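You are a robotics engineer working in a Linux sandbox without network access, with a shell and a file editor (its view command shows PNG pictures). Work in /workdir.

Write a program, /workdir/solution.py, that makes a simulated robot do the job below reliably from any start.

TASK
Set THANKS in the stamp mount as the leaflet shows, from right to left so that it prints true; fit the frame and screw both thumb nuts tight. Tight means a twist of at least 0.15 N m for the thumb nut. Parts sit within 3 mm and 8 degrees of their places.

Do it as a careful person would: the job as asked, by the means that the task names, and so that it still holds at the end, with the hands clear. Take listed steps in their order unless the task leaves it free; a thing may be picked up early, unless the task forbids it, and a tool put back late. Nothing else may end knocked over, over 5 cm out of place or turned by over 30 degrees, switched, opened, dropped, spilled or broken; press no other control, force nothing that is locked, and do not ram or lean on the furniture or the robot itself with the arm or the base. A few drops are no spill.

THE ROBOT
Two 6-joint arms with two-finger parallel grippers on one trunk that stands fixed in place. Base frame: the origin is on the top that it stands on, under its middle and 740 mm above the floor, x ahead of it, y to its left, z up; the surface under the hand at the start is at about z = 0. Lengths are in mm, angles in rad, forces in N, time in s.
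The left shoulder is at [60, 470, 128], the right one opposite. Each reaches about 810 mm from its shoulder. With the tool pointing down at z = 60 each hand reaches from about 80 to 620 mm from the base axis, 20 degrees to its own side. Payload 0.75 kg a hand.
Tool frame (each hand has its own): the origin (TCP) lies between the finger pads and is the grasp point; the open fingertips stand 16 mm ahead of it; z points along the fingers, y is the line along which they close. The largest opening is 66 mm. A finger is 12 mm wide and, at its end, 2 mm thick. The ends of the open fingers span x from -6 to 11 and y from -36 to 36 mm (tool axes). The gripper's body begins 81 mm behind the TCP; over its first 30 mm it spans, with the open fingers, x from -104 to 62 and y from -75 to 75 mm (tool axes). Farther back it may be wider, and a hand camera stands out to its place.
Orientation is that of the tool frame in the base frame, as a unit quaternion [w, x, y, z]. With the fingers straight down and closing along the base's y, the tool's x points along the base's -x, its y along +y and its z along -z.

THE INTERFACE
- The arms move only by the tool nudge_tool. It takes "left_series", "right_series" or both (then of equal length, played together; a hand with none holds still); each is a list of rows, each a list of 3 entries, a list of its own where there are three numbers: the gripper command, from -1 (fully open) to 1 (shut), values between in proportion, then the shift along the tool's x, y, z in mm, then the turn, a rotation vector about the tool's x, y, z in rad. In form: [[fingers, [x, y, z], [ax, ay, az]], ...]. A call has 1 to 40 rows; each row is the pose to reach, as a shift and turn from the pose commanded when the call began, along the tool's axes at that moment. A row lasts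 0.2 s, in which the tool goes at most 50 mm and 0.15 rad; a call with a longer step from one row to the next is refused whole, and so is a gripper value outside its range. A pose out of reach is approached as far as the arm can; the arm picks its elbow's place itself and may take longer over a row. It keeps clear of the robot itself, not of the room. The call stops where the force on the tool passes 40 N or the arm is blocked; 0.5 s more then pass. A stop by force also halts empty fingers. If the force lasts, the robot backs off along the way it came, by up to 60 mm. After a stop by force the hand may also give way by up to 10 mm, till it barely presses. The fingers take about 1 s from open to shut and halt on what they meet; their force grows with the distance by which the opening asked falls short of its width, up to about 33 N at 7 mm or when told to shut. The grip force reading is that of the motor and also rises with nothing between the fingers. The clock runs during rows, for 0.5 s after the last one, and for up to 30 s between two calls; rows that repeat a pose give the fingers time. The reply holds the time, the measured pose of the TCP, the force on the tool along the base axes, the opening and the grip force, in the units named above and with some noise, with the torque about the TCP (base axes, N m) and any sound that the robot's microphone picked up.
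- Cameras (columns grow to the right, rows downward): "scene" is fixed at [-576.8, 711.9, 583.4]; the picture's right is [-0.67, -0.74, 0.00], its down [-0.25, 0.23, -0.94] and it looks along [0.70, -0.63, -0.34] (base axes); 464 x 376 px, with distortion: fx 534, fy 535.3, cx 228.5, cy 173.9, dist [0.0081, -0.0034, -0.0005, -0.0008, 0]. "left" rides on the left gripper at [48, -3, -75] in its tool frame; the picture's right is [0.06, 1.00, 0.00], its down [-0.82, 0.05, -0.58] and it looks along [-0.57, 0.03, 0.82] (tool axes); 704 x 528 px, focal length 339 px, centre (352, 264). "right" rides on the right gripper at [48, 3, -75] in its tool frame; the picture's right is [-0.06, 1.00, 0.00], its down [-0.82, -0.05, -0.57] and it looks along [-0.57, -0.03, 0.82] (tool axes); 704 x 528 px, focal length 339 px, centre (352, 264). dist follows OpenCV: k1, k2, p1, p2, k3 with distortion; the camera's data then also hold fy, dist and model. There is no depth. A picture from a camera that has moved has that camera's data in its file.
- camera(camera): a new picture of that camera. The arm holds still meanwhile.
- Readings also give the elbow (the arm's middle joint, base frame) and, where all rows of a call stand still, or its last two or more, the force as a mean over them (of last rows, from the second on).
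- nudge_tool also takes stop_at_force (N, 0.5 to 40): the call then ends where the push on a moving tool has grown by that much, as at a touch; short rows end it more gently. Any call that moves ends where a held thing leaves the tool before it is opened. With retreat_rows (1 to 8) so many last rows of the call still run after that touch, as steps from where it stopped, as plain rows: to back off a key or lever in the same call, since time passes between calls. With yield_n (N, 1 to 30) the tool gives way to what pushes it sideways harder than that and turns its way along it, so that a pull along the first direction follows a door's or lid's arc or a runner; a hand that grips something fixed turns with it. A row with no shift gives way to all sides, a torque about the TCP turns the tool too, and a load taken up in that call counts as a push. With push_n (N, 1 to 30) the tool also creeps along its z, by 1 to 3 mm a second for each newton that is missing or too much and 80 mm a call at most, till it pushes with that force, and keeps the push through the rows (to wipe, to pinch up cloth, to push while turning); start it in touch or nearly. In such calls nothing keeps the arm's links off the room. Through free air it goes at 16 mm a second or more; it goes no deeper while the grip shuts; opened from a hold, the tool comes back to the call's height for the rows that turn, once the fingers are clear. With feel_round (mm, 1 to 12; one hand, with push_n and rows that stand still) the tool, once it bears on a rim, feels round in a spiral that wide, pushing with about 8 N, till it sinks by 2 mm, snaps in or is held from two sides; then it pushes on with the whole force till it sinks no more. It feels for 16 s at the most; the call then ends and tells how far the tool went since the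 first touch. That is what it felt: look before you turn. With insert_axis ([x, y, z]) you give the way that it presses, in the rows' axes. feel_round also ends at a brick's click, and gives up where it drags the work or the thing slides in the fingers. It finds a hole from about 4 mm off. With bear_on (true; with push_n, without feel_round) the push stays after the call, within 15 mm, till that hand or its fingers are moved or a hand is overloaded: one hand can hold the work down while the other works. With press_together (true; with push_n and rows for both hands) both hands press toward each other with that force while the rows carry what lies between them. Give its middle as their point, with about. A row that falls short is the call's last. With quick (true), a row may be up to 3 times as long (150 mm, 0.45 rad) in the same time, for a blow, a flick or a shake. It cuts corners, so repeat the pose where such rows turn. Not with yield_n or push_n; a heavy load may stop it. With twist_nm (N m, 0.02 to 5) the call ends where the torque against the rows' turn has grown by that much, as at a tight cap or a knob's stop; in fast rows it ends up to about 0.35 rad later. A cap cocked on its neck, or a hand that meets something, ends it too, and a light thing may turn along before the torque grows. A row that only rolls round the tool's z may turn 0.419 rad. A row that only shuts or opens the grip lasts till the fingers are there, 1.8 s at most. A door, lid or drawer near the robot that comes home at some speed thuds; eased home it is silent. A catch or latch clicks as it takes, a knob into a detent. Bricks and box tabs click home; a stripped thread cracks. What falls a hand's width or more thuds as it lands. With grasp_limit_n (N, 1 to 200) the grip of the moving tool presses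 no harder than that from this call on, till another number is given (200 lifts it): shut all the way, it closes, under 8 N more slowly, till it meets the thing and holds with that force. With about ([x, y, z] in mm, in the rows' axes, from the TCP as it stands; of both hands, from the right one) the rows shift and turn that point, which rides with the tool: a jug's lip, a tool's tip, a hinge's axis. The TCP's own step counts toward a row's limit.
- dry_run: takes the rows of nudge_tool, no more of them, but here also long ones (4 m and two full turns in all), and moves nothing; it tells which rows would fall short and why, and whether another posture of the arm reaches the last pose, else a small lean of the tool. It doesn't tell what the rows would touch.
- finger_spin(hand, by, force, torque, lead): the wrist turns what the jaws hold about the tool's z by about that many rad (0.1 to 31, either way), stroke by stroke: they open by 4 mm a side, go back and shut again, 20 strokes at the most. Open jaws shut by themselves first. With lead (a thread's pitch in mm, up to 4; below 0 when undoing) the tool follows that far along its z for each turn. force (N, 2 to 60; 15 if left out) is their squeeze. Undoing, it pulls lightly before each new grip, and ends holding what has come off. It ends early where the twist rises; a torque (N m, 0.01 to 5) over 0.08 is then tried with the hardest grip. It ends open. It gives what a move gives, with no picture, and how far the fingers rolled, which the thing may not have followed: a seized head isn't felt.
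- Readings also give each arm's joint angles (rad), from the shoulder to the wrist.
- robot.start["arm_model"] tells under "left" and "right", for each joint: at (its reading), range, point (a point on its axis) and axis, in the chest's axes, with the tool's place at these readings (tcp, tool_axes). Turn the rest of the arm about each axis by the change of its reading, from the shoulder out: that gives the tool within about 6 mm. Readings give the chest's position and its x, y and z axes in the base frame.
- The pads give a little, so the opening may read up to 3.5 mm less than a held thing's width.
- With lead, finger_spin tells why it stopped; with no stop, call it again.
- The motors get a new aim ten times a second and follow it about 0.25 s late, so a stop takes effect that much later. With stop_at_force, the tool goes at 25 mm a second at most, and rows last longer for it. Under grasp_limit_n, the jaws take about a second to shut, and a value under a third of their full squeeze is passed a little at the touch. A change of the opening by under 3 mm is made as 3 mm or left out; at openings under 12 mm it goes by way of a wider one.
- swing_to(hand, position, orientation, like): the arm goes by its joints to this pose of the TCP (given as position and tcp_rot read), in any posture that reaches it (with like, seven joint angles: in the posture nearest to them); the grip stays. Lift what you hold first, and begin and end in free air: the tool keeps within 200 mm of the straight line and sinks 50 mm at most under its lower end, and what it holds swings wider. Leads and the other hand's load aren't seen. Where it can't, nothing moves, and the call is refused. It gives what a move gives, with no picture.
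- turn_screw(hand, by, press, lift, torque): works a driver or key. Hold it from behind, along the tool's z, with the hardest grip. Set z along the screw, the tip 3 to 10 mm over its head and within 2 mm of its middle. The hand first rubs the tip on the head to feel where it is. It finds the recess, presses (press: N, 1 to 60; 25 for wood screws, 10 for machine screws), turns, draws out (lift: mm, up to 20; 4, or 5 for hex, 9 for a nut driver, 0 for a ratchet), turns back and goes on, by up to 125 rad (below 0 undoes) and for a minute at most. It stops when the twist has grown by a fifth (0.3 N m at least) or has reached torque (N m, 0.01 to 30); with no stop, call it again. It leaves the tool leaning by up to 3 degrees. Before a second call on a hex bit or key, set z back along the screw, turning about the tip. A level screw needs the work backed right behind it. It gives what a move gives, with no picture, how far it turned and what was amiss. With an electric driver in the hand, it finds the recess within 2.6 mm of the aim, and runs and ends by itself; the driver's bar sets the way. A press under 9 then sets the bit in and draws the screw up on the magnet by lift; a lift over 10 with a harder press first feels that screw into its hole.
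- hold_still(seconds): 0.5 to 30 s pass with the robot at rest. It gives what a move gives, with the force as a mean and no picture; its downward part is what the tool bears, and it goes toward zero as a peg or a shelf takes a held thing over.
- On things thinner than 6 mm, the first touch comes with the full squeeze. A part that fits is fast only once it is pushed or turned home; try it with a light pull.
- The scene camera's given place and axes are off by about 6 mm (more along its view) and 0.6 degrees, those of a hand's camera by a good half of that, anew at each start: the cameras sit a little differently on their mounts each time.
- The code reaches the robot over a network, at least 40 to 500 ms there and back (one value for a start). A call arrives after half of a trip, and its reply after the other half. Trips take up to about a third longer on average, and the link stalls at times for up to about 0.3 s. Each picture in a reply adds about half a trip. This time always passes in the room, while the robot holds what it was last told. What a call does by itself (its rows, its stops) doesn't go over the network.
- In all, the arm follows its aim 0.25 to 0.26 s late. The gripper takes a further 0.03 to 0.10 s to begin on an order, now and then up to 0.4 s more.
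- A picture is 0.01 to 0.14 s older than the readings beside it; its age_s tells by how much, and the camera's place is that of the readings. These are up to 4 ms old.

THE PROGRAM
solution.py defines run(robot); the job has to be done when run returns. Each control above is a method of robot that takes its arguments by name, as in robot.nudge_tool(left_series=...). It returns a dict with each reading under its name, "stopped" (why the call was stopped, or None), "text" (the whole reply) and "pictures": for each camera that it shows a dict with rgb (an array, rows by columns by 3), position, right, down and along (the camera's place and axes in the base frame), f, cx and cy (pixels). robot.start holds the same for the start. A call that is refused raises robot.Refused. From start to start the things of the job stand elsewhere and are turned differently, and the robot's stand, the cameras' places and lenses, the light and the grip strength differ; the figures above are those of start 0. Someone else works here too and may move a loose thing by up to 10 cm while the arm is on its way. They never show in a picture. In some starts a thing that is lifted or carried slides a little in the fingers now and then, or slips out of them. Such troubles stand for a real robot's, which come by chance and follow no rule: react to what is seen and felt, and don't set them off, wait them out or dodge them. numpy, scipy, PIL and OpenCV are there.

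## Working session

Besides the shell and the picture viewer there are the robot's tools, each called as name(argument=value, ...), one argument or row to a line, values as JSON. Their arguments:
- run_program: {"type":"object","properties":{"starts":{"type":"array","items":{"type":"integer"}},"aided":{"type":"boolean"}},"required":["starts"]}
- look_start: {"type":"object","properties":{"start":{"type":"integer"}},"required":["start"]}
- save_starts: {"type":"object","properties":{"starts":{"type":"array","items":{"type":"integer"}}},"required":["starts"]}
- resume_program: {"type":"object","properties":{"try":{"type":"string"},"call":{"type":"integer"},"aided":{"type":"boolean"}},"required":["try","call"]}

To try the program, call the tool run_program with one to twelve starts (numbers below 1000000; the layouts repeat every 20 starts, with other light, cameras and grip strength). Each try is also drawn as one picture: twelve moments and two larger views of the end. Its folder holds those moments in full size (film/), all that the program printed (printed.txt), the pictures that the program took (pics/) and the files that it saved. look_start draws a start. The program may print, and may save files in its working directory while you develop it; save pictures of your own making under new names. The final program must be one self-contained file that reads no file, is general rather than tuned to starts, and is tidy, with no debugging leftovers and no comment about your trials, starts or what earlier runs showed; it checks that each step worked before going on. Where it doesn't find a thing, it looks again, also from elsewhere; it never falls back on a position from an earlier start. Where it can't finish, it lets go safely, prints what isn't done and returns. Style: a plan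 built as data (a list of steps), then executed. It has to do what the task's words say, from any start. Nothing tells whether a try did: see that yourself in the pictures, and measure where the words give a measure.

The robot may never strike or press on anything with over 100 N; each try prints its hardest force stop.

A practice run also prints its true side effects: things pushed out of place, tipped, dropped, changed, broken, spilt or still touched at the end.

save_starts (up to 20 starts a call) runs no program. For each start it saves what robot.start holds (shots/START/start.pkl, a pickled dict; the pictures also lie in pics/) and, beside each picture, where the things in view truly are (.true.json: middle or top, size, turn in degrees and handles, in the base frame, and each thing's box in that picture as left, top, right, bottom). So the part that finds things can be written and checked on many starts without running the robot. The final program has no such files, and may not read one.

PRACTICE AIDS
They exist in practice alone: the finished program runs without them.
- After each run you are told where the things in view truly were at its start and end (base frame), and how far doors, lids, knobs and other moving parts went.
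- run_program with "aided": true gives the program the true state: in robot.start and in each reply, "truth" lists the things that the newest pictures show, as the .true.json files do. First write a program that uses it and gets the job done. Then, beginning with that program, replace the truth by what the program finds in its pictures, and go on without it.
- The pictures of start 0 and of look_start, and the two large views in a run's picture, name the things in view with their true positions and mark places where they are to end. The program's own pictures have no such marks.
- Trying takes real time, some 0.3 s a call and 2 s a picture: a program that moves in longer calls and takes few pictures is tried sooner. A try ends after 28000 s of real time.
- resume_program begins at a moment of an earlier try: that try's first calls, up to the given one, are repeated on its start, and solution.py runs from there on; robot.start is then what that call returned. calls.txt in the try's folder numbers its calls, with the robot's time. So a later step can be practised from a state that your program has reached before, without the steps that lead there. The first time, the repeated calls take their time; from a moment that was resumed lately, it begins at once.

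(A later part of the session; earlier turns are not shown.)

run_program(
  starts=[500,512,513,514,515,516,517,518,519,520,522,527],
  aided=true,
)

```text
start 500: the program ran to its end; ended at 931 s after 435 calls; force stops 0; side effects: none; picture: runs/031_start500/film.png
truly, at the start (base frame, mm): letter t block middle [159.0, -1.0, 14.0], turned 92.0 degrees; letter h block middle [392.0, 15.0, 14.0], turned 175.0 degrees; letter a block middle [437.0, 14.0, 14.0], turned 64.0 degrees; letter n block middle [452.0, -166.0, 14.0], turned 43.0 degrees; letter k block middle [319.0, 167.0, 14.0], turned 24.0 degrees; letter s block middle [248.0, 73.0, 14.0], turned -71.0 degrees; metal frame middle [237.0, -70.0, 14.0], turned -90.0 degrees; thumb nut middle [433.0, -49.0, 6.0], turned 167.0 degrees; thumb nut middle [398.0, -317.0, 6.0], turned -98.0 degrees; letter o block middle [439.0, 60.0, 14.0], turned -94.0 degrees; stamp mount middle [335.0, -70.0, 20.0], turned -90.0 degrees; letter u block middle [435.0, -96.0, 14.0], turned -87.0 degrees; frame rest middle [237.0, -70.0, 6.0], turned -90.0 degrees; leaflet middle [616.0, -20.0, 133.0], turned -89.0 degrees; wooden rod middle [238.0, 436.0, 20.0], turned 90.0 degrees; yellow ribbon spool middle [442.0, 436.0, 42.0], turned 0.0 degrees
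truly, at the end (base frame, mm): letter t block middle [335.0, -118.0, 32.0], turned -90.0 degrees; letter h block middle [335.0, -99.0, 32.0], turned 90.0 degrees; letter a block middle [336.0, -80.0, 32.0], turned -90.0 degrees; letter n block middle [335.0, -62.0, 32.0], turned -90.0 degrees; letter k block middle [335.0, -43.0, 32.0], turned -90.0 degrees; letter s block middle [335.0, -24.0, 32.0], turned -90.0 degrees; metal frame middle [335.0, -70.0, 28.0], turned 90.0 degrees; thumb nut middle [335.0, -162.0, 35.0], turned 176.0 degrees; thumb nut middle [336.0, 22.0, 35.0], turned -26.0 degrees; wooden rod middle [238.0, 436.0, 20.0], turned 90.0 degrees; rod rest middle [238.0, 433.0, 11.0], turned -90.0 degrees; stamp mount middle [335.0, -70.0, 20.0], turned -90.0 degrees; frame rest middle [237.0, -70.0, 6.0], turned -90.0 degrees; letter u block middle [435.0, -96.0, 14.0], turned -87.0 degrees; letter o block middle [439.0, 60.0, 14.0], turned -94.0 degrees
The first nut is tight: the wrist read 0.30 and 0.31 N m.
The second nut is tight: the wrist read 0.32 and 0.33 N m.
THANKS is set, the frame is on and both nuts are tight.

start 512: the program ran to its end; ended at 952 s after 443 calls; force stops 0; side effects: none; picture: runs/031_start512/film.png
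truly, at the start (base frame, mm): letter t block middle [359.0, 3.0, 14.0], turned 98.0 degrees; letter h block middle [388.0, 51.0, 14.0], turned -136.0 degrees; letter a block middle [439.0, 82.0, 14.0], turned 141.0 degrees; letter n block middle [245.0, -367.0, 14.0], turned -62.0 degrees; letter k block middle [387.0, -99.0, 14.0], turned -149.0 degrees; letter s block middle [403.0, -328.0, 14.0], turned -74.0 degrees; metal frame middle [153.0, -144.0, 14.0], turned -115.0 degrees; thumb nut middle [272.0, 53.0, 6.0], turned 164.0 degrees; thumb nut middle [335.0, -436.0, 6.0], turned 108.0 degrees; letter o block middle [389.0, -40.0, 14.0], turned -94.0 degrees; letter u block middle [385.0, -196.0, 14.0], turned -87.0 degrees; stamp mount middle [285.0, -170.0, 20.0], turned -90.0 degrees; leaflet middle [575.0, -215.0, 133.0], turned -88.0 degrees; frame rest middle [153.0, -144.0, 6.0], turned -115.0 degrees; yellow ribbon spool middle [392.0, 336.0, 42.0], turned 0.0 degrees; wooden rod middle [188.0, 336.0, 20.0], turned 90.0 degrees
truly, at the end (base frame, mm): letter t block middle [285.0, -218.0, 32.0], turned -90.0 degrees; letter h block middle [285.0, -199.0, 32.0], turned -90.0 degrees; letter a block middle [285.0, -180.0, 32.0], turned -90.0 degrees; letter n block middle [285.0, -161.0, 32.0], turned 90.0 degrees; letter k block middle [285.0, -142.0, 32.0], turned -90.0 degrees; letter s block middle [285.0, -123.0, 32.0], turned -90.0 degrees; metal frame middle [285.0, -170.0, 28.0], turned 90.0 degrees; thumb nut middle [285.0, -261.0, 35.0], turned -129.0 degrees; thumb nut middle [286.0, -77.0, 35.0], turned -178.0 degrees; yellow ribbon spool middle [392.0, 336.0, 42.0], turned 0.0 degrees; red ribbon spool middle [392.0, 388.0,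 42.0], turned 0.0 degrees; wooden rod middle [188.0, 336.0, 20.0], turned 90.0 degrees; rod rest middle [188.0, 333.0, 11.0], turned -90.0 degrees; dispenser cradle middle [285.0, 440.0, 29.0], turned -90.0 degrees; blue ribbon spool middle [392.0, 440.0, 42.0], turned 0.0 degrees; stamp mount middle [285.0, -169.0, 20.0], turned -90.0 degrees
The first nut is tight: the wrist read 0.32 and 0.34 N m.
The second nut is tight: the wrist read 0.30 and 0.36 N m.
THANKS is set, the frame is on and both nuts are tight.

start 513: the program ran to its end; ended at 1001 s after 473 calls; force stops 0; side effects: none; picture: runs/031_start513/film.png
truly, at the start (base frame, mm): letter t block middle [420.0, 134.0, 14.0], turned 73.0 degrees; letter h block middle [385.0, 92.0, 14.0], turned -90.0 degrees; letter a block middle [232.0, 166.0, 14.0], turned 159.0 degrees; letter n block middle [236.0, -322.0, 14.0], turned -7.0 degrees; letter k block middle [114.0, -6.0, 14.0], turned 34.0 degrees; letter s block middle [431.0, -293.0, 14.0], turned 66.0 degrees; metal frame middle [230.0, -92.0, 14.0], turned -96.0 degrees; thumb nut middle [264.0, 84.0, 6.0], turned 71.0 degrees; thumb nut middle [360.0, -376.0, 6.0], turned 104.0 degrees; letter o block middle [439.0, 60.0, 14.0], turned -94.0 degrees; letter u block middle [435.0, -96.0, 14.0], turned -87.0 degrees; stamp mount middle [335.0, -70.0, 20.0], turned -90.0 degrees; frame rest middle [230.0, -92.0, 6.0], turned -96.0 degrees; leaflet middle [580.0, -72.0, 133.0], turned -90.0 degrees; yellow ribbon spool middle [442.0, 436.0, 42.0], turned 0.0 degrees; rod rest middle [238.0, 433.0, 11.0], turned -90.0 degrees
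truly, at the end (base frame, mm): letter t block middle [336.0, -118.0, 32.0], turned -90.0 degrees; letter h block middle [336.0, -99.0, 32.0], turned -90.0 degrees; letter a block middle [335.0, -80.0, 32.0], turned -90.0 degrees; letter n block middle [336.0, -61.0, 32.0], turned 90.0 degrees; letter k block middle [336.0, -43.0, 32.0], turned -90.0 degrees; letter s block middle [336.0, -24.0, 32.0], turned -90.0 degrees; metal frame middle [335.0, -69.0, 28.0], turned 90.0 degrees; thumb nut middle [335.0, -162.0, 35.0], turned 146.0 degrees; thumb nut middle [336.0, 22.0, 35.0], turned 175.0 degrees; frame rest middle [230.0, -92.0, 6.0], turned -96.0 degrees; stamp mount middle [335.0, -70.0, 20.0], turned -90.0 degrees; letter u block middle [435.0, -96.0, 14.0], turned -87.0 degrees; letter o block middle [439.0, 60.0, 14.0], turned -94.0 degrees; leaflet middle [580.0, -72.0, 133.0], turned -90.0 degrees
The first nut is tight: the wrist read 0.34 and 0.38 N m.
The second nut is tight: the wrist read 0.30 and 0.30 N m.
THANKS is set, the frame is on and both nuts are tight.

start 514: the program ran to its end; ended at 1013 s after 496 calls; force stops 0; side effects: none; picture: runs/031_start514/film.png
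truly, at the start (base frame, mm): letter t block middle [294.0, 119.0, 14.0], turned 31.0 degrees; letter h block middle [199.0, -342.0, 14.0], turned -161.0 degrees; letter a block middle [442.0, -22.0, 14.0], turned -178.0 degrees; letter n block middle [159.0, -193.0, 14.0], turned 60.0 degrees; letter k block middle [336.0, -304.0, 14.0], turned -124.0 degrees; letter s block middle [392.0, -117.0, 14.0], turned -8.0 degrees; metal frame middle [228.0, -139.0, 14.0], turned -89.0 degrees; thumb nut middle [152.0, -62.0, 6.0], turned -110.0 degrees; thumb nut middle [426.0, -261.0, 6.0], turned 3.0 degrees; stamp mount middle [335.0, -70.0, 20.0], turned -90.0 degrees; letter o block middle [439.0, 60.0, 14.0], turned -94.0 degrees; frame rest middle [228.0, -139.0, 6.0], turned -89.0 degrees; letter u block middle [435.0, -96.0, 14.0], turned -87.0 degrees; leaflet middle [601.0, -120.0, 133.0], turned -87.0 degrees; wooden rod middle [238.0, 436.0, 20.0], turned 90.0 degrees
truly, at the end (base frame, mm): letter t block middle [335.0, -119.0, 32.0], turned -90.0 degrees; letter h block middle [335.0, -100.0, 32.0], turned -90.0 degrees; letter a block middle [335.0, -81.0, 32.0], turned -90.0 degrees; letter n block middle [335.0, -62.0, 32.0], turned -90.0 degrees; letter k block middle [335.0, -43.0, 32.0], turned -90.0 degrees; letter s block middle [336.0, -24.0, 32.0], turned -90.0 degrees; metal frame middle [334.0, -71.0, 28.0], turned 90.0 degrees; thumb nut middle [334.0, -162.0, 35.0], turned -31.0 degrees; thumb nut middle [336.0, 22.0, 35.0], turned 77.0 degrees; wooden rod middle [238.0, 436.0, 20.0], turned 90.0 degrees; rod rest middle [238.0, 433.0, 11.0], turned -90.0 degrees; frame rest middle [228.0, -139.0, 6.0], turned -89.0 degrees; stamp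 mount middle [335.0, -70.0, 20.0], turned -90.0 degrees; letter u block middle [435.0, -96.0, 14.0], turned -87.0 degrees; letter o block middle [439.0, 60.0, 14.0], turned -94.0 degrees; leaflet middle [601.0, -120.0, 133.0], turned -87.0 degrees
The first nut is tight: the wrist read 0.32 and 0.32 N m.
fit second nut: second nut is not seen level on its stud
The second nut is tight: the wrist read 0.31 and 0.32 N m.
THANKS is set, the frame is on and both nuts are tight.

start 515: the program ran to its end; ended at 993 s after 462 calls; force stops 0; side effects: none; picture: runs/031_start515/film.png
truly, at the start (base frame, mm): letter t block middle [381.0, 105.0, 14.0], turned 65.0 degrees; letter h block middle [253.0, -341.0, 14.0], turned -3.0 degrees; letter a block middle [229.0, 149.0, 14.0], turned 92.0 degrees; letter n block middle [411.0, -353.0, 14.0], turned 130.0 degrees; letter k block middle [438.0, -134.0, 14.0], turned -46.0 degrees; letter s block middle [104.0, -158.0, 14.0], turned -177.0 degrees; metal frame middle [164.0, -62.0, 14.0], turned -88.0 degrees; thumb nut middle [304.0, -315.0, 6.0], turned -100.0 degrees; thumb nut middle [177.0, -247.0, 6.0], turned -67.0 degrees; letter o block middle [389.0, 10.0, 14.0], turned -94.0 degrees; letter u block middle [385.0, -146.0, 14.0], turned -87.0 degrees; stamp mount middle [285.0, -120.0, 20.0], turned -90.0 degrees; leaflet middle [584.0, -239.0, 133.0], turned -89.0 degrees; frame rest middle [164.0, -62.0, 6.0], turned -88.0 degrees; yellow ribbon spool middle [392.0, 386.0, 42.0], turned 0.0 degrees; wooden rod middle [188.0, 386.0, 20.0], turned 90.0 degrees
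truly, at the end (base frame, mm): letter t block middle [286.0, -168.0, 32.0], turned -90.0 degrees; letter h block middle [286.0, -149.0, 32.0], turned -90.0 degrees; letter a block middle [286.0, -130.0, 32.0], turned -90.0 degrees; letter n block middle [286.0, -111.0, 32.0], turned -90.0 degrees; letter k block middle [286.0, -92.0, 32.0], turned -90.0 degrees; letter s block middle [286.0, -73.0, 32.0], turned -90.0 degrees; metal frame middle [286.0, -119.0, 28.0], turned 90.0 degrees; thumb nut middle [286.0, -27.0, 35.0], turned -27.0 degrees; thumb nut middle [286.0, -211.0, 35.0], turned 2.0 degrees; yellow ribbon spool middle [392.0, 386.0, 42.0], turned 0.0 degrees; wooden rod middle [188.0, 386.0, 20.0], turned 90.0 degrees; red ribbon spool middle [392.0, 438.0, 42.0], turned 0.0 degrees; rod rest middle [188.0, 383.0, 11.0], turned -90.0 degrees; dispenser cradle middle [285.0, 490.0, 29.0], turned -90.0 degrees; spool rest middle [392.0, 490.0, 18.0], turned -90.0 degrees; stamp mount middle [286.0, -119.0, 20.0], turned -90.0 degrees
The first nut is tight: the wrist read 0.31 and 0.33 N m.
The second nut is tight: the wrist read 0.32 and 0.33 N m.
THANKS is set, the frame is on and both nuts are tight.

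start 516: the program ran to its end; ended at 1065 s after 478 calls; force stops 0; side effects: none; picture: runs/031_start516/film.png
truly, at the start (base frame, mm): letter t block middle [463.0, -171.0, 14.0], turned 170.0 degrees; letter h block middle [375.0, -361.0, 14.0], turned 168.0 degrees; letter a block middle [337.0, 255.0, 14.0], turned 10.0 degrees; letter n block middle [137.0, -202.0, 14.0], turned -120.0 degrees; letter k block middle [397.0, 133.0, 14.0], turned -13.0 degrees; letter s block middle [261.0, -241.0, 14.0], turned 61.0 degrees; metal frame middle [237.0, -9.0, 14.0], turned -87.0 degrees; thumb nut middle [459.0, 131.0, 6.0], turned 160.0 degrees; thumb nut middle [279.0, -306.0, 6.0], turned 43.0 degrees; letter o block middle [439.0, 60.0, 14.0], turned -94.0 degrees; frame rest middle [237.0, -9.0, 6.0], turned -87.0 degrees; stamp mount middle [335.0, -70.0, 20.0], turned -90.0 degrees; letter u block middle [435.0, -96.0, 14.0], turned -87.0 degrees; leaflet middle [631.0, -37.0, 133.0], turned -89.0 degrees; wooden rod middle [238.0, 436.0, 20.0], turned 90.0 degrees; yellow ribbon spool middle [442.0, 436.0, 42.0], turned 0.0 degrees
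truly, at the end (base frame, mm): letter t block middle [335.0, -118.0, 32.0], turned -90.0 degrees; letter h block middle [335.0, -99.0, 32.0], turned -90.0 degrees; letter a block middle [335.0, -80.0, 32.0], turned -90.0 degrees; letter n block middle [335.0, -61.0, 32.0], turned 90.0 degrees; letter k block middle [335.0, -42.0, 32.0], turned -90.0 degrees; letter s block middle [335.0, -24.0, 32.0], turned -90.0 degrees; metal frame middle [335.0, -69.0, 28.0], turned 90.0 degrees; thumb nut middle [336.0, 22.0, 35.0], turned -2.0 degrees; thumb nut middle [334.0, -162.0, 35.0], turned 116.0 degrees; wooden rod middle [238.0, 436.0, 20.0], turned 90.0 degrees; stamp mount middle [335.0, -70.0, 20.0], turned -91.0 degrees; letter u block middle [435.0, -96.0, 14.0], turned -87.0 degrees; frame rest middle [237.0, -9.0, 6.0], turned -87.0 degrees; letter o block middle [439.0, 60.0, 14.0], turned -94.0 degrees
The first nut is tight: the wrist read 0.28 and 0.28 N m.
The second nut is tight: the wrist read 0.26 and 0.31 N m.
THANKS is set, the frame is on and both nuts are tight.

start 517: the program ran to its end; ended at 1033 s after 438 calls; force stops 0; side effects: none; picture: runs/031_start517/film.png
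truly, at the start (base frame, mm): letter t block middle [273.0, 40.0, 14.0], turned -69.0 degrees; letter h block middle [438.0, -145.0, 14.0], turned 23.0 degrees; letter a block middle [411.0, -252.0, 14.0], turned -2.0 degrees; letter k block middle [351.0, -336.0, 14.0], turned -98.0 degrees; letter s block middle [433.0, -88.0, 14.0], turned 114.0 degrees; metal frame middle [245.0, -132.0, 14.0], turned -88.0 degrees; thumb nut middle [411.0, 28.0, 6.0], turned -103.0 degrees; thumb nut middle [458.0, -302.0, 6.0], turned 23.0 degrees; green ribbon spool middle [442.0, 492.0, 42.0], turned 0.0 degrees; blue ribbon spool middle [442.0, 440.0, 42.0], turned 0.0 degrees; orange ribbon spool middle [442.0, 544.0, 42.0], turned 0.0 degrees; red ribbon spool middle [442.0, 388.0, 42.0], turned 0.0 degrees; dispenser cradle middle [335.0, 440.0, 29.0], turned -90.0 degrees; spool rest middle [442.0, 440.0, 18.0], turned -90.0 degrees; yellow ribbon spool middle [442.0, 336.0, 42.0], turned 0.0 degrees; leaflet middle [619.0, 440.0, 133.0], turned -90.0 degrees
truly, at the end (base frame, mm): letter t block middle [336.0, -217.0, 32.0], turned -90.0 degrees; letter h block middle [336.0, -199.0, 32.0], turned 90.0 degrees; letter a block middle [336.0, -180.0, 32.0], turned -90.0 degrees; letter n block middle [336.0, -161.0, 32.0], turned -90.0 degrees; letter k block middle [336.0, -142.0, 32.0], turned -90.0 degrees; letter s block middle [335.0, -123.0, 32.0], turned -90.0 degrees; metal frame middle [336.0, -169.0, 28.0], turned 90.0 degrees; thumb nut middle [336.0, -77.0, 35.0], turned -33.0 degrees; thumb nut middle [336.0, -261.0, 35.0], turned 3.0 degrees; dispenser cradle middle [335.0, 440.0, 29.0], turned -90.0 degrees; yellow ribbon spool middle [442.0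, 336.0, 42.0], turned 0.0 degrees; red ribbon spool middle [442.0, 388.0, 42.0], turned 0.0 degrees; blue ribbon spool middle [442.0, 440.0, 42.0], turned 0.0 degrees; stamp mount middle [336.0, -169.0, 20.0], turned -90.0 degrees; spool rest middle [442.0, 440.0, 18.0], turned -90.0 degrees; frame rest middle [245.0, -131.0, 6.0], turned -88.0 degrees
The first nut is tight: the wrist read 0.30 and 0.35 N m.
The second nut is tight: the wrist read 0.30 and 0.26 N m.
THANKS is set, the frame is on and both nuts are tight.

start 518: the program ran to its end; ended at 942 s after 458 calls; force stops 0; side effects: none; picture: runs/031_start518/film.png
truly, at the start (base frame, mm): letter t block middle [420.0, -247.0, 14.0], turned -78.0 degrees; letter h block middle [364.0, -392.0, 14.0], turned 56.0 degrees; letter a block middle [469.0, 194.0, 14.0], turned 176.0 degrees; letter n block middle [185.0, -123.0, 14.0], turned -95.0 degrees; letter k block middle [263.0, 139.0, 14.0], turned 140.0 degrees; letter s block middle [444.0, -145.0, 14.0], turned 43.0 degrees; metal frame middle [245.0, -73.0, 14.0], turned -91.0 degrees; thumb nut middle [351.0, 113.0, 6.0], turned 6.0 degrees; thumb nut middle [268.0, -240.0, 6.0], turned -78.0 degrees; letter o block middle [439.0, 60.0, 14.0], turned -94.0 degrees; stamp mount middle [335.0, -70.0, 20.0], turned -90.0 degrees; letter u block middle [435.0, -96.0, 14.0], turned -87.0 degrees; frame rest middle [245.0, -73.0, 6.0], turned -91.0 degrees; leaflet middle [612.0, -46.0, 133.0], turned -91.0 degrees; yellow ribbon spool middle [442.0, 436.0, 42.0], turned 0.0 degrees
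truly, at the end (base frame, mm): letter t block middle [335.0, -118.0, 32.0], turned -90.0 degrees; letter h block middle [335.0, -99.0, 32.0], turned 90.0 degrees; letter a block middle [335.0, -80.0, 32.0], turned -90.0 degrees; letter n block middle [335.0, -61.0, 32.0], turned 90.0 degrees; letter k block middle [335.0, -42.0, 32.0], turned -90.0 degrees; letter s block middle [335.0, -23.0, 32.0], turned -90.0 degrees; metal frame middle [335.0, -69.0, 28.0], turned 90.0 degrees; thumb nut middle [336.0, 23.0, 35.0], turned -101.0 degrees; thumb nut middle [335.0, -161.0, 35.0], turned -7.0 degrees; frame rest middle [245.0, -73.0, 6.0], turned -91.0 degrees; stamp mount middle [335.0, -69.0, 20.0], turned -90.0 degrees; letter u block middle [435.0, -96.0, 14.0], turned -87.0 degrees; letter o block middle [439.0, 60.0, 14.0], turned -94.0 degrees
The first nut is tight: the wrist read 0.30 and 0.33 N m.
fit second nut: second nut is not seen level on its stud
The second nut is tight: the wrist read 0.32 and 0.33 N m.
THANKS is set, the frame is on and both nuts are tight.

start 519: the program ran to its end; ended at 892 s after 428 calls; force stops 0; side effects: none; picture: runs/031_start519/film.png
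truly, at the start (base frame, mm): letter t block middle [443.0, -202.0, 14.0], turned 130.0 degrees; letter h block middle [428.0, -301.0, 14.0], turned 125.0 degrees; letter a block middle [354.0, 187.0, 14.0], turned -52.0 degrees; letter n block middle [162.0, -241.0, 14.0], turned 7.0 degrees; letter k block middle [363.0, 121.0, 14.0], turned 15.0 degrees; letter s block middle [457.0, -33.0, 14.0], turned 32.0 degrees; metal frame middle [231.0, -67.0, 14.0], turned -93.0 degrees; thumb nut middle [142.0, -123.0, 6.0], turned -138.0 degrees; thumb nut middle [328.0, -314.0, 6.0], turned 79.0 degrees; letter o block middle [439.0, 60.0, 14.0], turned -94.0 degrees; stamp mount middle [335.0, -70.0, 20.0], turned -90.0 degrees; letter u block middle [435.0, -96.0, 14.0], turned -87.0 degrees; frame rest middle [231.0, -67.0, 6.0], turned -93.0 degrees; leaflet middle [606.0, -100.0, 133.0], turned -91.0 degrees; yellow ribbon spool middle [442.0, 436.0, 42.0], turned 0.0 degrees
truly, at the end (base frame, mm): letter t block middle [335.0, -118.0, 32.0], turned -91.0 degrees; letter h block middle [335.0, -99.0, 32.0], turned 89.0 degrees; letter a block middle [335.0, -80.0, 32.0], turned -90.0 degrees; letter n block middle [335.0, -61.0, 32.0], turned -90.0 degrees; letter k block middle [335.0, -42.0, 32.0], turned -90.0 degrees; letter s block middle [335.0, -23.0, 32.0], turned -90.0 degrees; metal frame middle [335.0, -70.0, 28.0], turned 90.0 degrees; thumb nut middle [334.0, -161.0, 35.0], turned -71.0 degrees; thumb nut middle [336.0, 23.0, 35.0], turned 151.0 degrees; stamp mount middle [335.0, -69.0, 20.0], turned -91.0 degrees; frame rest middle [231.0, -67.0, 6.0], turned -93.0 degrees; letter u block middle [435.0, -96.0, 14.0], turned -87.0 degrees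; letter o block middle [439.0, 60.0, 14.0], turned -94.0 degrees; leaflet middle [606.0, -100.0, 133.0], turned -91.0 degrees
The first nut is tight: the wrist read 0.32 and 0.26 N m.
The second nut is tight: the wrist read 0.41 and 0.33 N m.
THANKS is set, the frame is on and both nuts are tight.

start 520: the program ran to its end; ended at 974 s after 455 calls; force stops 0; side effects: none; picture: runs/031_start520/film.png
truly, at the start (base frame, mm): letter t block middle [159.0, -1.0, 14.0], turned 92.0 degrees; letter h block middle [392.0, 15.0, 14.0], turned 175.0 degrees; letter a block middle [437.0, 14.0, 14.0], turned 64.0 degrees; letter n block middle [452.0, -166.0, 14.0], turned 43.0 degrees; letter k block middle [319.0, 167.0, 14.0], turned 24.0 degrees; letter s block middle [248.0, 73.0, 14.0], turned -71.0 degrees; metal frame middle [237.0, -70.0, 14.0], turned -90.0 degrees; thumb nut middle [433.0, -49.0, 6.0], turned 167.0 degrees; thumb nut middle [398.0, -317.0, 6.0], turned -98.0 degrees; letter o block middle [439.0, 60.0, 14.0], turned -94.0 degrees; stamp mount middle [335.0, -70.0, 20.0], turned -90.0 degrees; frame rest middle [237.0, -70.0, 6.0], turned -90.0 degrees; letter u block middle [435.0, -96.0, 14.0], turned -87.0 degrees; leaflet middle [616.0, -20.0, 133.0], turned -89.0 degrees; wooden rod middle [238.0, 436.0, 20.0], turned 90.0 degrees; yellow ribbon spool middle [442.0, 436.0, 42.0], turned 0.0 degrees
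truly, at the end (base frame, mm): letter t block middle [335.0, -117.0, 32.0], turned -90.0 degrees; letter h block middle [335.0, -98.0, 32.0], turned -90.0 degrees; letter a block middle [335.0, -79.0, 32.0], turned -90.0 degrees; letter n block middle [335.0, -60.0, 32.0], turned -90.0 degrees; letter k block middle [335.0, -41.0, 32.0], turned -90.0 degrees; letter s block middle [335.0, -22.0, 32.0], turned -90.0 degrees; metal frame middle [335.0, -69.0, 28.0], turned 91.0 degrees; thumb nut middle [335.0, -161.0, 35.0], turned 146.0 degrees; thumb nut middle [335.0, 23.0, 35.0], turned -26.0 degrees; wooden rod middle [238.0, 436.0, 20.0], turned 90.0 degrees; rod rest middle [238.0, 433.0, 11.0], turned -90.0 degrees; stamp mount middle [335.0, -69.0, 20.0], turned -90.0 degrees; frame rest middle [237.0, -70.0, 6.0], turned -90.0 degrees; letter u block middle [435.0, -96.0, 14.0], turned -87.0 degrees; letter o block middle [439.0, 60.0, 14.0], turned -94.0 degrees
The first nut is tight: the wrist read 0.30 and 0.31 N m.
The second nut is tight: the wrist read 0.30 and 0.31 N m.
THANKS is set, the frame is on and both nuts are tight.

start 522: the program ran to its end; ended at 1018 s after 479 calls; force stops 0; side effects: none; picture: runs/031_start522/film.png
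truly, at the start (base frame, mm): letter t block middle [405.0, 144.0, 14.0], turned 99.0 degrees; letter h block middle [502.0, -311.0, 14.0], turned 65.0 degrees; letter a block middle [164.0, 9.0, 14.0], turned 142.0 degrees; letter n block middle [368.0, -383.0, 14.0], turned -108.0 degrees; letter k block middle [392.0, 64.0, 14.0], turned 54.0 degrees; letter s block middle [397.0, 203.0, 14.0], turned 45.0 degrees; metal frame middle [241.0, -117.0, 14.0], turned -90.0 degrees; thumb nut middle [155.0, 70.0, 6.0], turned 95.0 degrees; thumb nut middle [427.0, -10.0, 6.0], turned 83.0 degrees; stamp mount middle [335.0, -70.0, 20.0], turned -90.0 degrees; letter u block middle [435.0, -96.0, 14.0], turned -87.0 degrees; frame rest middle [241.0, -117.0, 6.0], turned -90.0 degrees; letter o block middle [439.0, 60.0, 14.0], turned -94.0 degrees; leaflet middle [584.0, 17.0, 133.0], turned -91.0 degrees; wooden rod middle [238.0, 436.0, 20.0], turned 90.0 degrees; yellow ribbon spool middle [442.0, 436.0, 42.0], turned 0.0 degrees
truly, at the end (base frame, mm): letter t block middle [335.0, -118.0, 32.0], turned -90.0 degrees; letter h block middle [335.0, -99.0, 32.0], turned -90.0 degrees; letter a block middle [335.0, -80.0, 32.0], turned -90.0 degrees; letter n block middle [335.0, -61.0, 32.0], turned 90.0 degrees; letter k block middle [335.0, -41.0, 32.0], turned -90.0 degrees; letter s block middle [336.0, -22.0, 32.0], turned -90.0 degrees; metal frame middle [336.0, -70.0, 28.0], turned 90.0 degrees; thumb nut middle [336.0, 23.0, 35.0], turned 176.0 degrees; thumb nut middle [335.0, -161.0, 35.0], turned -86.0 degrees; wooden rod middle [238.0, 436.0, 20.0], turned 90.0 degrees; rod rest middle [238.0, 433.0, 11.0], turned -90.0 degrees; yellow ribbon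 spool middle [442.0, 436.0, 42.0], turned 0.0 degrees; red ribbon spool middle [442.0, 488.0, 42.0], turned 0.0 degrees; dispenser cradle middle [335.0, 540.0, 29.0], turned -90.0 degrees; frame rest middle [241.0, -117.0, 6.0], turned -90.0 degrees; blue ribbon spool middle [442.0, 540.0, 42.0], turned 0.0 degrees
The first nut is tight: the wrist read 0.32 and 0.30 N m.
The second nut is tight: the wrist read 0.30 and 0.28 N m.
THANKS is set, the frame is on and both nuts are tight.

start 527: the program ran to its end; ended at 1180 s after 508 calls; force stops 0; side effects: none; picture: runs/031_start527/film.png
truly, at the start (base frame, mm): letter t block middle [421.0, 111.0, 14.0], turned -15.0 degrees; letter h block middle [404.0, -290.0, 14.0], turned -138.0 degrees; letter a block middle [283.0, 106.0, 14.0], turned 169.0 degrees; letter n block middle [541.0, -308.0, 14.0], turned -50.0 degrees; letter k block middle [385.0, -66.0, 14.0], turned -2.0 degrees; letter s block middle [405.0, -13.0, 14.0], turned 7.0 degrees; metal frame middle [200.0, -55.0, 14.0], turned -112.0 degrees; thumb nut middle [466.0, -10.0, 6.0], turned 138.0 degrees; thumb nut middle [326.0, -269.0, 6.0], turned 19.0 degrees; letter o block middle [439.0, 60.0, 14.0], turned -94.0 degrees; stamp mount middle [335.0, -70.0, 20.0], turned -90.0 degrees; frame rest middle [200.0, -55.0, 6.0], turned -112.0 degrees; letter u block middle [435.0, -96.0, 14.0], turned -87.0 degrees; leaflet middle [620.0, -46.0, 133.0], turned -92.0 degrees; wooden rod middle [238.0, 436.0, 20.0], turned 90.0 degrees; yellow ribbon spool middle [442.0, 436.0, 42.0], turned 0.0 degrees
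truly, at the end (base frame, mm): letter t block middle [335.0, -119.0, 32.0], turned -90.0 degrees; letter h block middle [335.0, -100.0, 32.0], turned -91.0 degrees; letter a block middle [335.0, -81.0, 32.0], turned -91.0 degrees; letter n block middle [335.0, -62.0, 32.0], turned 89.0 degrees; letter k block middle [335.0, -43.0, 32.0], turned -91.0 degrees; letter s block middle [335.0, -24.0, 32.0], turned -90.0 degrees; metal frame middle [335.0, -71.0, 28.0], turned -90.0 degrees; thumb nut middle [334.0, -162.0, 35.0], turned -153.0 degrees; thumb nut middle [336.0, 22.0, 35.0], turned 89.0 degrees; wooden rod middle [238.0, 436.0, 20.0], turned 90.0 degrees; rod rest middle [238.0, 433.0, 11.0], turned -90.0 degrees; yellow ribbon spool middle [442.0, 436.0, 42.0], turned 0.0 degrees; dispenser cradle middle [335.0, 540.0, 29.0], turned -90.0 degrees; stamp mount middle [335.0, -70.0, 20.0], turned -91.0 degrees; spool rest middle [442.0, 540.0, 18.0], turned -90.0 degrees; letter u block middle [435.0, -96.0, 14.0], turned -87.0 degrees
The first nut is tight: the wrist read 0.30 and 0.33 N m.
The second nut is tight: the wrist read 0.32 and 0.30 N m.
THANKS is set, the frame is on and both nuts are tight.
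```

```bash
cd /workdir; ls -d runs/03*; grep -H "on stud" runs/031_*/notes.txt | sed 's/runs.031_start//; s/.notes.txt//' | cut -c1-190; python3 dev/brief.py 31
```

```text
runs/031_start500
runs/031_start512
runs/031_start513
runs/031_start514
runs/031_start515
runs/031_start516
runs/031_start517
runs/031_start518
runs/031_start519
runs/031_start520
runs/031_start522
runs/031_start527
500:[211 p47 356s] on stud <-0.9 91.7 35.4 y90.1 t0.1,0.2> 0.24 65 0.94 ['433,-49,6/167/0', '335,21,41/-10/0']
500:[332 p53 647s] on stud <-0.2 -91.8 35.1 y30.4 t0.3,-0.3> 0.24 65 0.94 ['335,-163,41/-165/0', '336,21,35/-26/0']
512:[234 p50 394s] on stud <-0.2 92.3 35.2 y90.1 t-0.2,-0.1> 0.06 65 0.94 ['272,53,6/164/0', '284,-79,41/-162/0']
512:[343 p56 674s] on stud <-0.2 -91.9 35.7 y90.0 t-0.0,-0.2> 0.08 66 0.96 ['284,-262,42/-106/1', '285,-78,36/-179/1']
513:[256 p54 440s] on stud <-0.1 91.9 35.6 y89.8 t0.2,0.8> 0.70 67 0.96 ['264,84,6/71/0', '336,21,41/-166/0']
513:[374 p62 743s] on stud <0.1 -91.8 34.3 y90.2 t0.3,-0.2> 0.35 70 0.97 ['335,-162,41/163/0', '336,22,35/175/0']
514:[240 p53 394s] on stud <-0.4 91.4 35.9 y89.6 t0.5,-0.2> 0.07 67 0.96 ['152,-62,6/-110/0', '334,21,42/93/1']
514:[364 p62 679s] on stud <-1.2 -96.2 39.9 y89.9 t-0.1,3.1> 3.32 63 0.91 ['333,-166,46/-16/4', '335,21,35/77/0']
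514:[395 p68 726s] on stud <-0.7 -92.4 34.7 y90.2 t-0.1,-0.3> 0.06 65 0.94 ['334,-163,41/-15/0', '335,21,35/77/0']
515:[245 p52 423s] on stud <-0.0 93.0 35.8 y90.2 t0.1,0.5> 0.34 67 0.92 ['284,-28,41/-11/0', '177,-247,6/-67/0']
515:[361 p58 711s] on stud <0.6 -91.7 35.1 y90.2 t0.3,0.2> 0.16 64 0.90 ['286,-27,35/-28/0', '285,-211,41/22/0']
516:[240 p52 441s] on stud <-0.7 92.7 35.0 y-150.2 t-0.4,0.6> 0.67 58 0.85 ['334,22,41/13/0', '279,-306,6/43/0']
516:[367 p58 761s] on stud <0.7 -91.6 35.1 y90.1 t0.0,-0.5> 0.56 66 0.93 ['335,22,35/-2/0', '335,-162,41/133/0']
517:[225 p49 434s] on stud <0.1 92.4 35.8 y90.1 t-0.0,0.1> 0.23 64 0.93 ['334,-79,41/-15/0', '458,-302,6/23/0']
517:[335 p55 731s] on stud <0.2 -92.1 35.4 y0.2 t0.1,-0.4> 0.55 65 0.92 ['336,-77,35/-34/0', '335,-261,41/22/0']
518:[217 p49 356s] on stud <-1.2 92.7 35.0 y-90.3 t0.2,0.1> 0.06 64 0.90 ['335,22,41/-83/0', '268,-240,6/-78/0']
518:[329 p56 635s] on stud <-0.4 -94.2 39.7 y90.1 t0.6,3.4> 3.89 67 0.92 ['336,22,35/-101/0', '334,-164,46/14/4']
518:[354 p61 673s] on stud <0.5 -91.9 35.4 y90.0 t0.3,0.5> 0.42 64 0.94 ['336,22,35/-101/0', '335,-162,41/14/0']
519:[214 p50 363s] on stud <-0.7 92.1 35.4 y90.0 t-0.0,0.4> 0.54 68 0.96 ['142,-123,6/-138/0', '334,21,41/168/0']
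519:[322 p56 633s] on stud <-0.4 -92.6 35.8 y89.5 t0.2,0.2> 0.32 64 0.90 ['334,-162,42/-47/0', '334,22,35/151/0']
520:[214 p48 365s] on stud <-0.0 92.0 35.3 y90.0 t0.2,0.1> 0.28 69 0.96 ['433,-49,6/167/0', '334,21,41/-9/0']
520:[349 p54 674s] on stud <-0.6 -91.8 34.7 y0.1 t0.4,0.1> 0.18 64 0.91 ['334,-162,41/166/0', '335,22,35/-26/0']
522:[248 p53 416s] on stud <-0.9 91.9 35.5 y90.2 t0.2,0.4> 0.76 66 0.93 ['335,21,41/-168/0', '427,-10,6/83/0']
522:[371 p61 724s] on stud <-0.4 -92.1 34.8 y-150.0 t0.4,0.2> 0.23 66 0.92 ['336,22,35/176/0', '334,-162,41/-70/0']
527:[236 p52 458s] on stud <-1.4 92.4 35.7 y90.0 t0.1,0.5> 0.10 69 0.96 ['466,-10,6/138/0', '335,21,42/107/0']
527:[407 p66 867s] on stud <-0.3 -92.1 34.5 y90.2 t0.2,0.3> 0.47 64 0.91 ['335,-162,41/-135/0', '336,22,35/89/0']
500: 931s cpu62.42 | su | T | H | A o2 | N s-0,0,-2/0 | K:l s1,0,-3/0 | S | ch | fr s0,-0,-5/0 | fi | tifi | se | tise | ch
512: 952s cpu64.45 | su | T | H | A:lrR | N | K | S | ch | fr | fi | tifi | se | tise | ch
513: 1000s cpu69.83 | su | T:lrrR s-0,-0,2/0 | H:lrR p2 | A:l | N | K | S | ch | fr | fi | tifi | se:lrR | tise | ch
514: 1013s cpu76.18 | su | T:lrR s0,-1,2/0 | H:rr | A o2 | N s1,0,2/0 | K | S | ch | fr | fi p2 | tifi | seR p4 s2,-0,-2/0 | se p2 | tise | ch
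   #11 c364 p62 fit second nut second nut is not seen level on its stud
515: 993s cpu65.17 | su | T:lrR | H | A:lrR | N s-1,-1,-6/0 | K | S | ch | fr s-0,0,-3/0 | fi | tifi | se | tise | ch
516: 1064s cpu67.89 | su | T | H | A:l | N | K:l p4 | S | ch | fr | fi:l p3 s-1,-1,2/0 | tifi | se | tise | ch
517: 1032s cpu66.81 | su | T | H | A | N | K | S | ch | fr | fi:lrR | tifi | se | tise | ch
518: 942s cpu68.68 | su | T s-0,-0,-3/0 | H | A:l | N | K:l s-1,-0,-3/1 | S | ch | fr s1,-0,-4/0 | fi:l | tifi | seR p2 s0,1,-4/0;2,-0,-3/0 | se | tise | ch
   #11 c329 p56 fit second nut second nut is not seen level on its stud
519: 892s cpu66.65 | su | T s2,1,0/0 | H | A:l | N:rr | K:l s0,1,-2/0 | S s-1,0,2/0 | ch | fr | fi p2 | tifi | se | tise | ch
520: 974s cpu63.66 | su | T | H o3 | A | N s1,0,2/1 | K:l | S | ch | fr | fi p2 | tifi | se | tise | ch
522: 1018s cpu70.82 | su | T:lrR | H | A | N | K:l | S:l p3 | ch | fr s-0,0,-5/0 | fi p2 | tifi | se:rrR | tise | ch
527: 1180s cpu78.31 | su | T:lrR | H | A:l s-2,0,1/1 | N:rr | K | S | ch | fr | fi p2 | tifi | se:rrR p7 | tise | ch
```

```bash
cd /workdir && for s in 514 518; do awk '/STEP.*fit second nut/{n++} n==1' runs/031_start$s/notes.txt | sed -E "s/\['33[0-9],2[0-9],35[^']*', /[/; s/, '33[0-9],2[0-9],35[^']*'//" | cut -c1-170 | grep -v "^.\{1,22\}mount" | head -42; echo; done
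```

```text
[326 p55 621s] ==== STEP 11 fit second nut
[326 p55 621s] approach second nut right 0.00 <154.1 -67.6 17.5 y-0.0 t-0.0,-0.2> direct
[330 p56 631s] spot second nut <150.3 -66.4 -0.1 y0.0 t0.0,0.0> 68 0.77 True ['152,-62,6/-110/0']
[333 p56 636s] take second nut (0.1 0.4 0.6 | -0.1 -0.1 -0.4) 24.50 32.10
[337 p57 643s] held second nut (1.0 0.4 -0.4 | 0.0 -0.4 -0.0) 59 0.84 <329.5 -168.6 65.6 y89.5 t0.1,-0.5> ['334,-162,71/-20/1'] 24.50
[339 p58 646s] held second nut (-0.1 -0.0 0.3 | 0.0 -0.1 -0.0) 60 0.87 <326.9 -168.9 44.5 y89.2 t0.1,-0.1> ['332,-162,50/-20/0'] 24.50
[340 p58 650s]   lower (0.6 2.0 6.6 | 0.2 0.1 0.4) [0.5, 0.5, 3.4] ['332,-162,47/-20/0']
[341 p58 651s]   lower (1.1 1.9 5.5 | 0.0 -0.1 0.4) [1.2, 0.3, 9.3] ['331,-161,46/-20/0']
[342 p58 652s]   lower (1.6 1.5 5.2 | -0.2 -0.3 0.4) [1.1, 0.5, 12.8] ['332,-161,46/-19/2']
[343 p58 653s]   lower (1.7 1.3 4.8 | -0.2 -0.3 0.4) [1.7, 2.4, 13.4] ['332,-161,46/-18/2']
[345 p59 654s] held second nut (0.5 0.0 -0.7 | 0.0 0.7 0.0) 55 0.79 <328.2 -168.6 46.7 y89.0 t-0.1,0.5> ['333,-162,53/-18/3'] 24.50
[346 p59 657s]   lower (-0.8 0.3 9.0 | -0.0 0.3 -0.1) [7.3, 8.5, -1.5] ['334,-165,51/-18/2']
[347 p59 658s]   lower (-1.4 1.2 5.3 | -0.1 0.2 -0.0) [1.9, 0.8, 3.4] ['333,-166,48/-18/2']
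[348 p59 660s]   lower (-1.4 1.1 4.1 | -0.1 0.2 -0.0) [-2.3, -1.3, 8.4] ['333,-165,46/-18/2']
[349 p59 661s]   lower (-0.7 0.4 3.8 | -0.3 -0.1 -0.0) [1.3, 0.5, 14.3] ['334,-165,46/-18/2']
[350 p59 662s]   lower (-0.5 0.2 3.7 | -0.2 -0.1 -0.0) [-2.0, -0.3, 13.5] ['334,-165,46/-18/1']
[352 p60 663s] held second nut (-0.5 0.0 0.7 | 0.0 0.5 0.0) 55 0.79 <327.4 -168.1 46.7 y88.8 t-0.0,0.3> ['332,-162,53/-18/1'] 24.50
[353 p60 666s]   lower (0.8 0.5 10.8 | -0.4 -0.0 -0.0) [6.1, 7.8, 0.2] ['334,-161,52/-18/1']
[354 p60 667s]   lower (0.2 1.1 5.7 | -0.0 0.3 0.0) [-0.1, -0.7, 3.7] ['333,-162,47/-17/1']
[355 p60 668s]   lower (0.7 0.7 4.5 | -0.2 0.1 0.0) [2.5, 2.7, 11.0] ['333,-161,46/-17/1']
[356 p60 670s]   lower (1.2 0.5 3.6 | -0.2 -0.1 -0.0) [1.6, 3.4, 15.1] ['334,-161,46/-17/4']
[357 p60 671s]   lower (1.5 0.2 3.3 | -0.3 -0.4 0.1) [3.3, 3.5, 14.5] ['334,-161,45/-16/5']
[359 p61 672s] held second nut (1.9 -0.1 -2.2 | -0.0 0.5 -0.0) 43 0.60 <328.4 -167.6 44.5 y89.2 t-0.1,0.5> ['333,-163,53/-16/6'] 24.30
[360 p61 675s]   lower (0.3 0.4 6.8 | 0.0 0.3 -0.0) [6.3, 8.0, -2.0] ['333,-166,51/-16/5']
[361 p61 676s]   lower (-0.2 0.9 3.1 | -0.1 0.1 -0.1) [0.9, 0.7, 3.2] ['333,-167,48/-16/5']
[362 p61 678s]   lower (0.3 0.8 2.0 | -0.0 0.0 -0.1) [0.2, 0.7, 10.2] ['333,-167,46/-16/5']
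[363 p61 679s]   lower (0.6 0.5 1.5 | -0.2 -0.1 -0.1) [0.7, 1.3, 15.6] ['333,-166,46/-16/4']
[364 p62 679s] on stud <-1.2 -96.2 39.9 y89.9 t-0.1,3.1> 3.32 63 0.91 ['333,-166,46/-16/4']
[364 p62 679s] TROUBLE fit second nut second nut is not seen level on its stud
[364 p62 679s] relay <168.0 -160.0 0.0 y0.0 t0.0,0.0> <168.1 -159.9 20.0 y0.4 t1.2,-0.1>
[368 p63 686s] held second nut (-1.0 0.0 1.3 | -0.0 0.2 -0.0) 58 0.82 <164.9 -160.0 33.5 y0.4 t0.0,0.0> ['167,-155,42/-105/4'] 24.30
[370 p63 689s]   lower (-0.4 -1.0 0.8 | -0.1 0.1 0.1) [-1.1, -0.2, 3.0] ['169,-156,9/-105/4']
[371 p63 691s]   lower (0.5 -0.3 -2.1 | -0.0 -0.0 -0.3) [0.5, 0.9, 9.2] ['170,-155,6/-105/4']

[306 p51 599s] ==== STEP 11 fit second nut
[306 p51 599s] approach second nut right 0.00 <267.6 -239.9 17.7 y0.0 t-0.1,0.1> direct
[310 p52 608s] spot second nut <264.3 -239.6 0.3 y0.0 t-0.1,0.0> 76 0.86 True ['268,-240,6/-78/0']
[313 p52 612s] take second nut (-0.4 0.9 -0.2 | -0.2 -0.3 0.0) 24.30 33.40
[317 p53 619s] held second nut (0.1 0.9 -3.8 | -0.1 0.4 0.0) 56 0.78 <331.3 -162.0 62.3 y89.9 t0.0,0.2> ['334,-162,68/14/1'] 24.30
[319 p54 622s] held second nut (-0.0 0.1 -0.2 | 0.0 0.5 0.0) 62 0.86 <330.7 -161.3 45.0 y89.5 t0.2,0.6> ['334,-162,51/14/0'] 24.30
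[320 p54 625s]   lower (1.5 -0.1 6.7 | -0.0 -0.2 0.1) [1.5, 1.9, 4.3] ['335,-160,47/14/0']
[321 p54 626s]   lower (1.1 -0.7 5.2 | -0.1 -0.2 0.1) [0.8, 2.9, 11.4] ['335,-161,46/14/1']
[322 p54 627s]   lower (1.4 -0.9 4.9 | -0.1 -0.4 0.1) [1.3, 3.3, 15.9] ['335,-161,46/14/1']
[323 p54 628s]   lower (1.9 -1.2 4.8 | -0.3 -0.5 0.1) [2.0, 3.8, 17.2] ['335,-160,46/14/3']
[325 p55 630s] held second nut (1.9 -0.1 -3.2 | 0.0 0.2 0.0) 58 0.77 <331.2 -159.7 40.3 y89.4 t0.1,-0.0> ['334,-162,49/14/4'] 24.30
[326 p55 633s]   lower (0.8 -0.3 2.6 | -0.1 -0.3 0.1) [7.5, 8.6, -2.3] ['334,-164,47/14/4']
[327 p55 634s]   lower (1.1 -0.3 1.8 | -0.1 -0.3 0.1) [-2.4, -1.2, 8.1] ['334,-165,46/14/4']
[328 p55 635s]   lower (1.2 -0.4 1.8 | -0.1 -0.3 0.1) [-2.1, -0.2, 13.5] ['334,-164,46/14/4']
[329 p56 635s] on stud <-0.4 -94.2 39.7 y90.1 t0.6,3.4> 3.89 67 0.92 ['334,-164,46/14/4']
[329 p56 635s] TROUBLE fit second nut second nut is not seen level on its stud
[329 p56 635s] relay <180.0 -100.0 0.0 y0.0 t0.0,0.0> <181.5 -100.0 25.6 y-0.0 t1.3,0.2>
[333 p57 642s] held second nut (-0.3 0.0 0.4 | 0.0 0.2 0.0) 59 0.79 <179.5 -98.6 32.5 y-0.1 t0.1,-0.3> ['181,-100,40/-76/3'] 24.30
[335 p57 646s]   lower (-0.0 2.0 2.1 | 0.5 -0.1 0.1) [1.1, 2.2, 4.6] ['181,-99,10/-76/3']
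[336 p57 647s]   lower (-0.0 1.9 -0.8 | 0.5 -0.1 0.1) [0.3, 2.9, 3.7] ['181,-100,7/-76/3']
```

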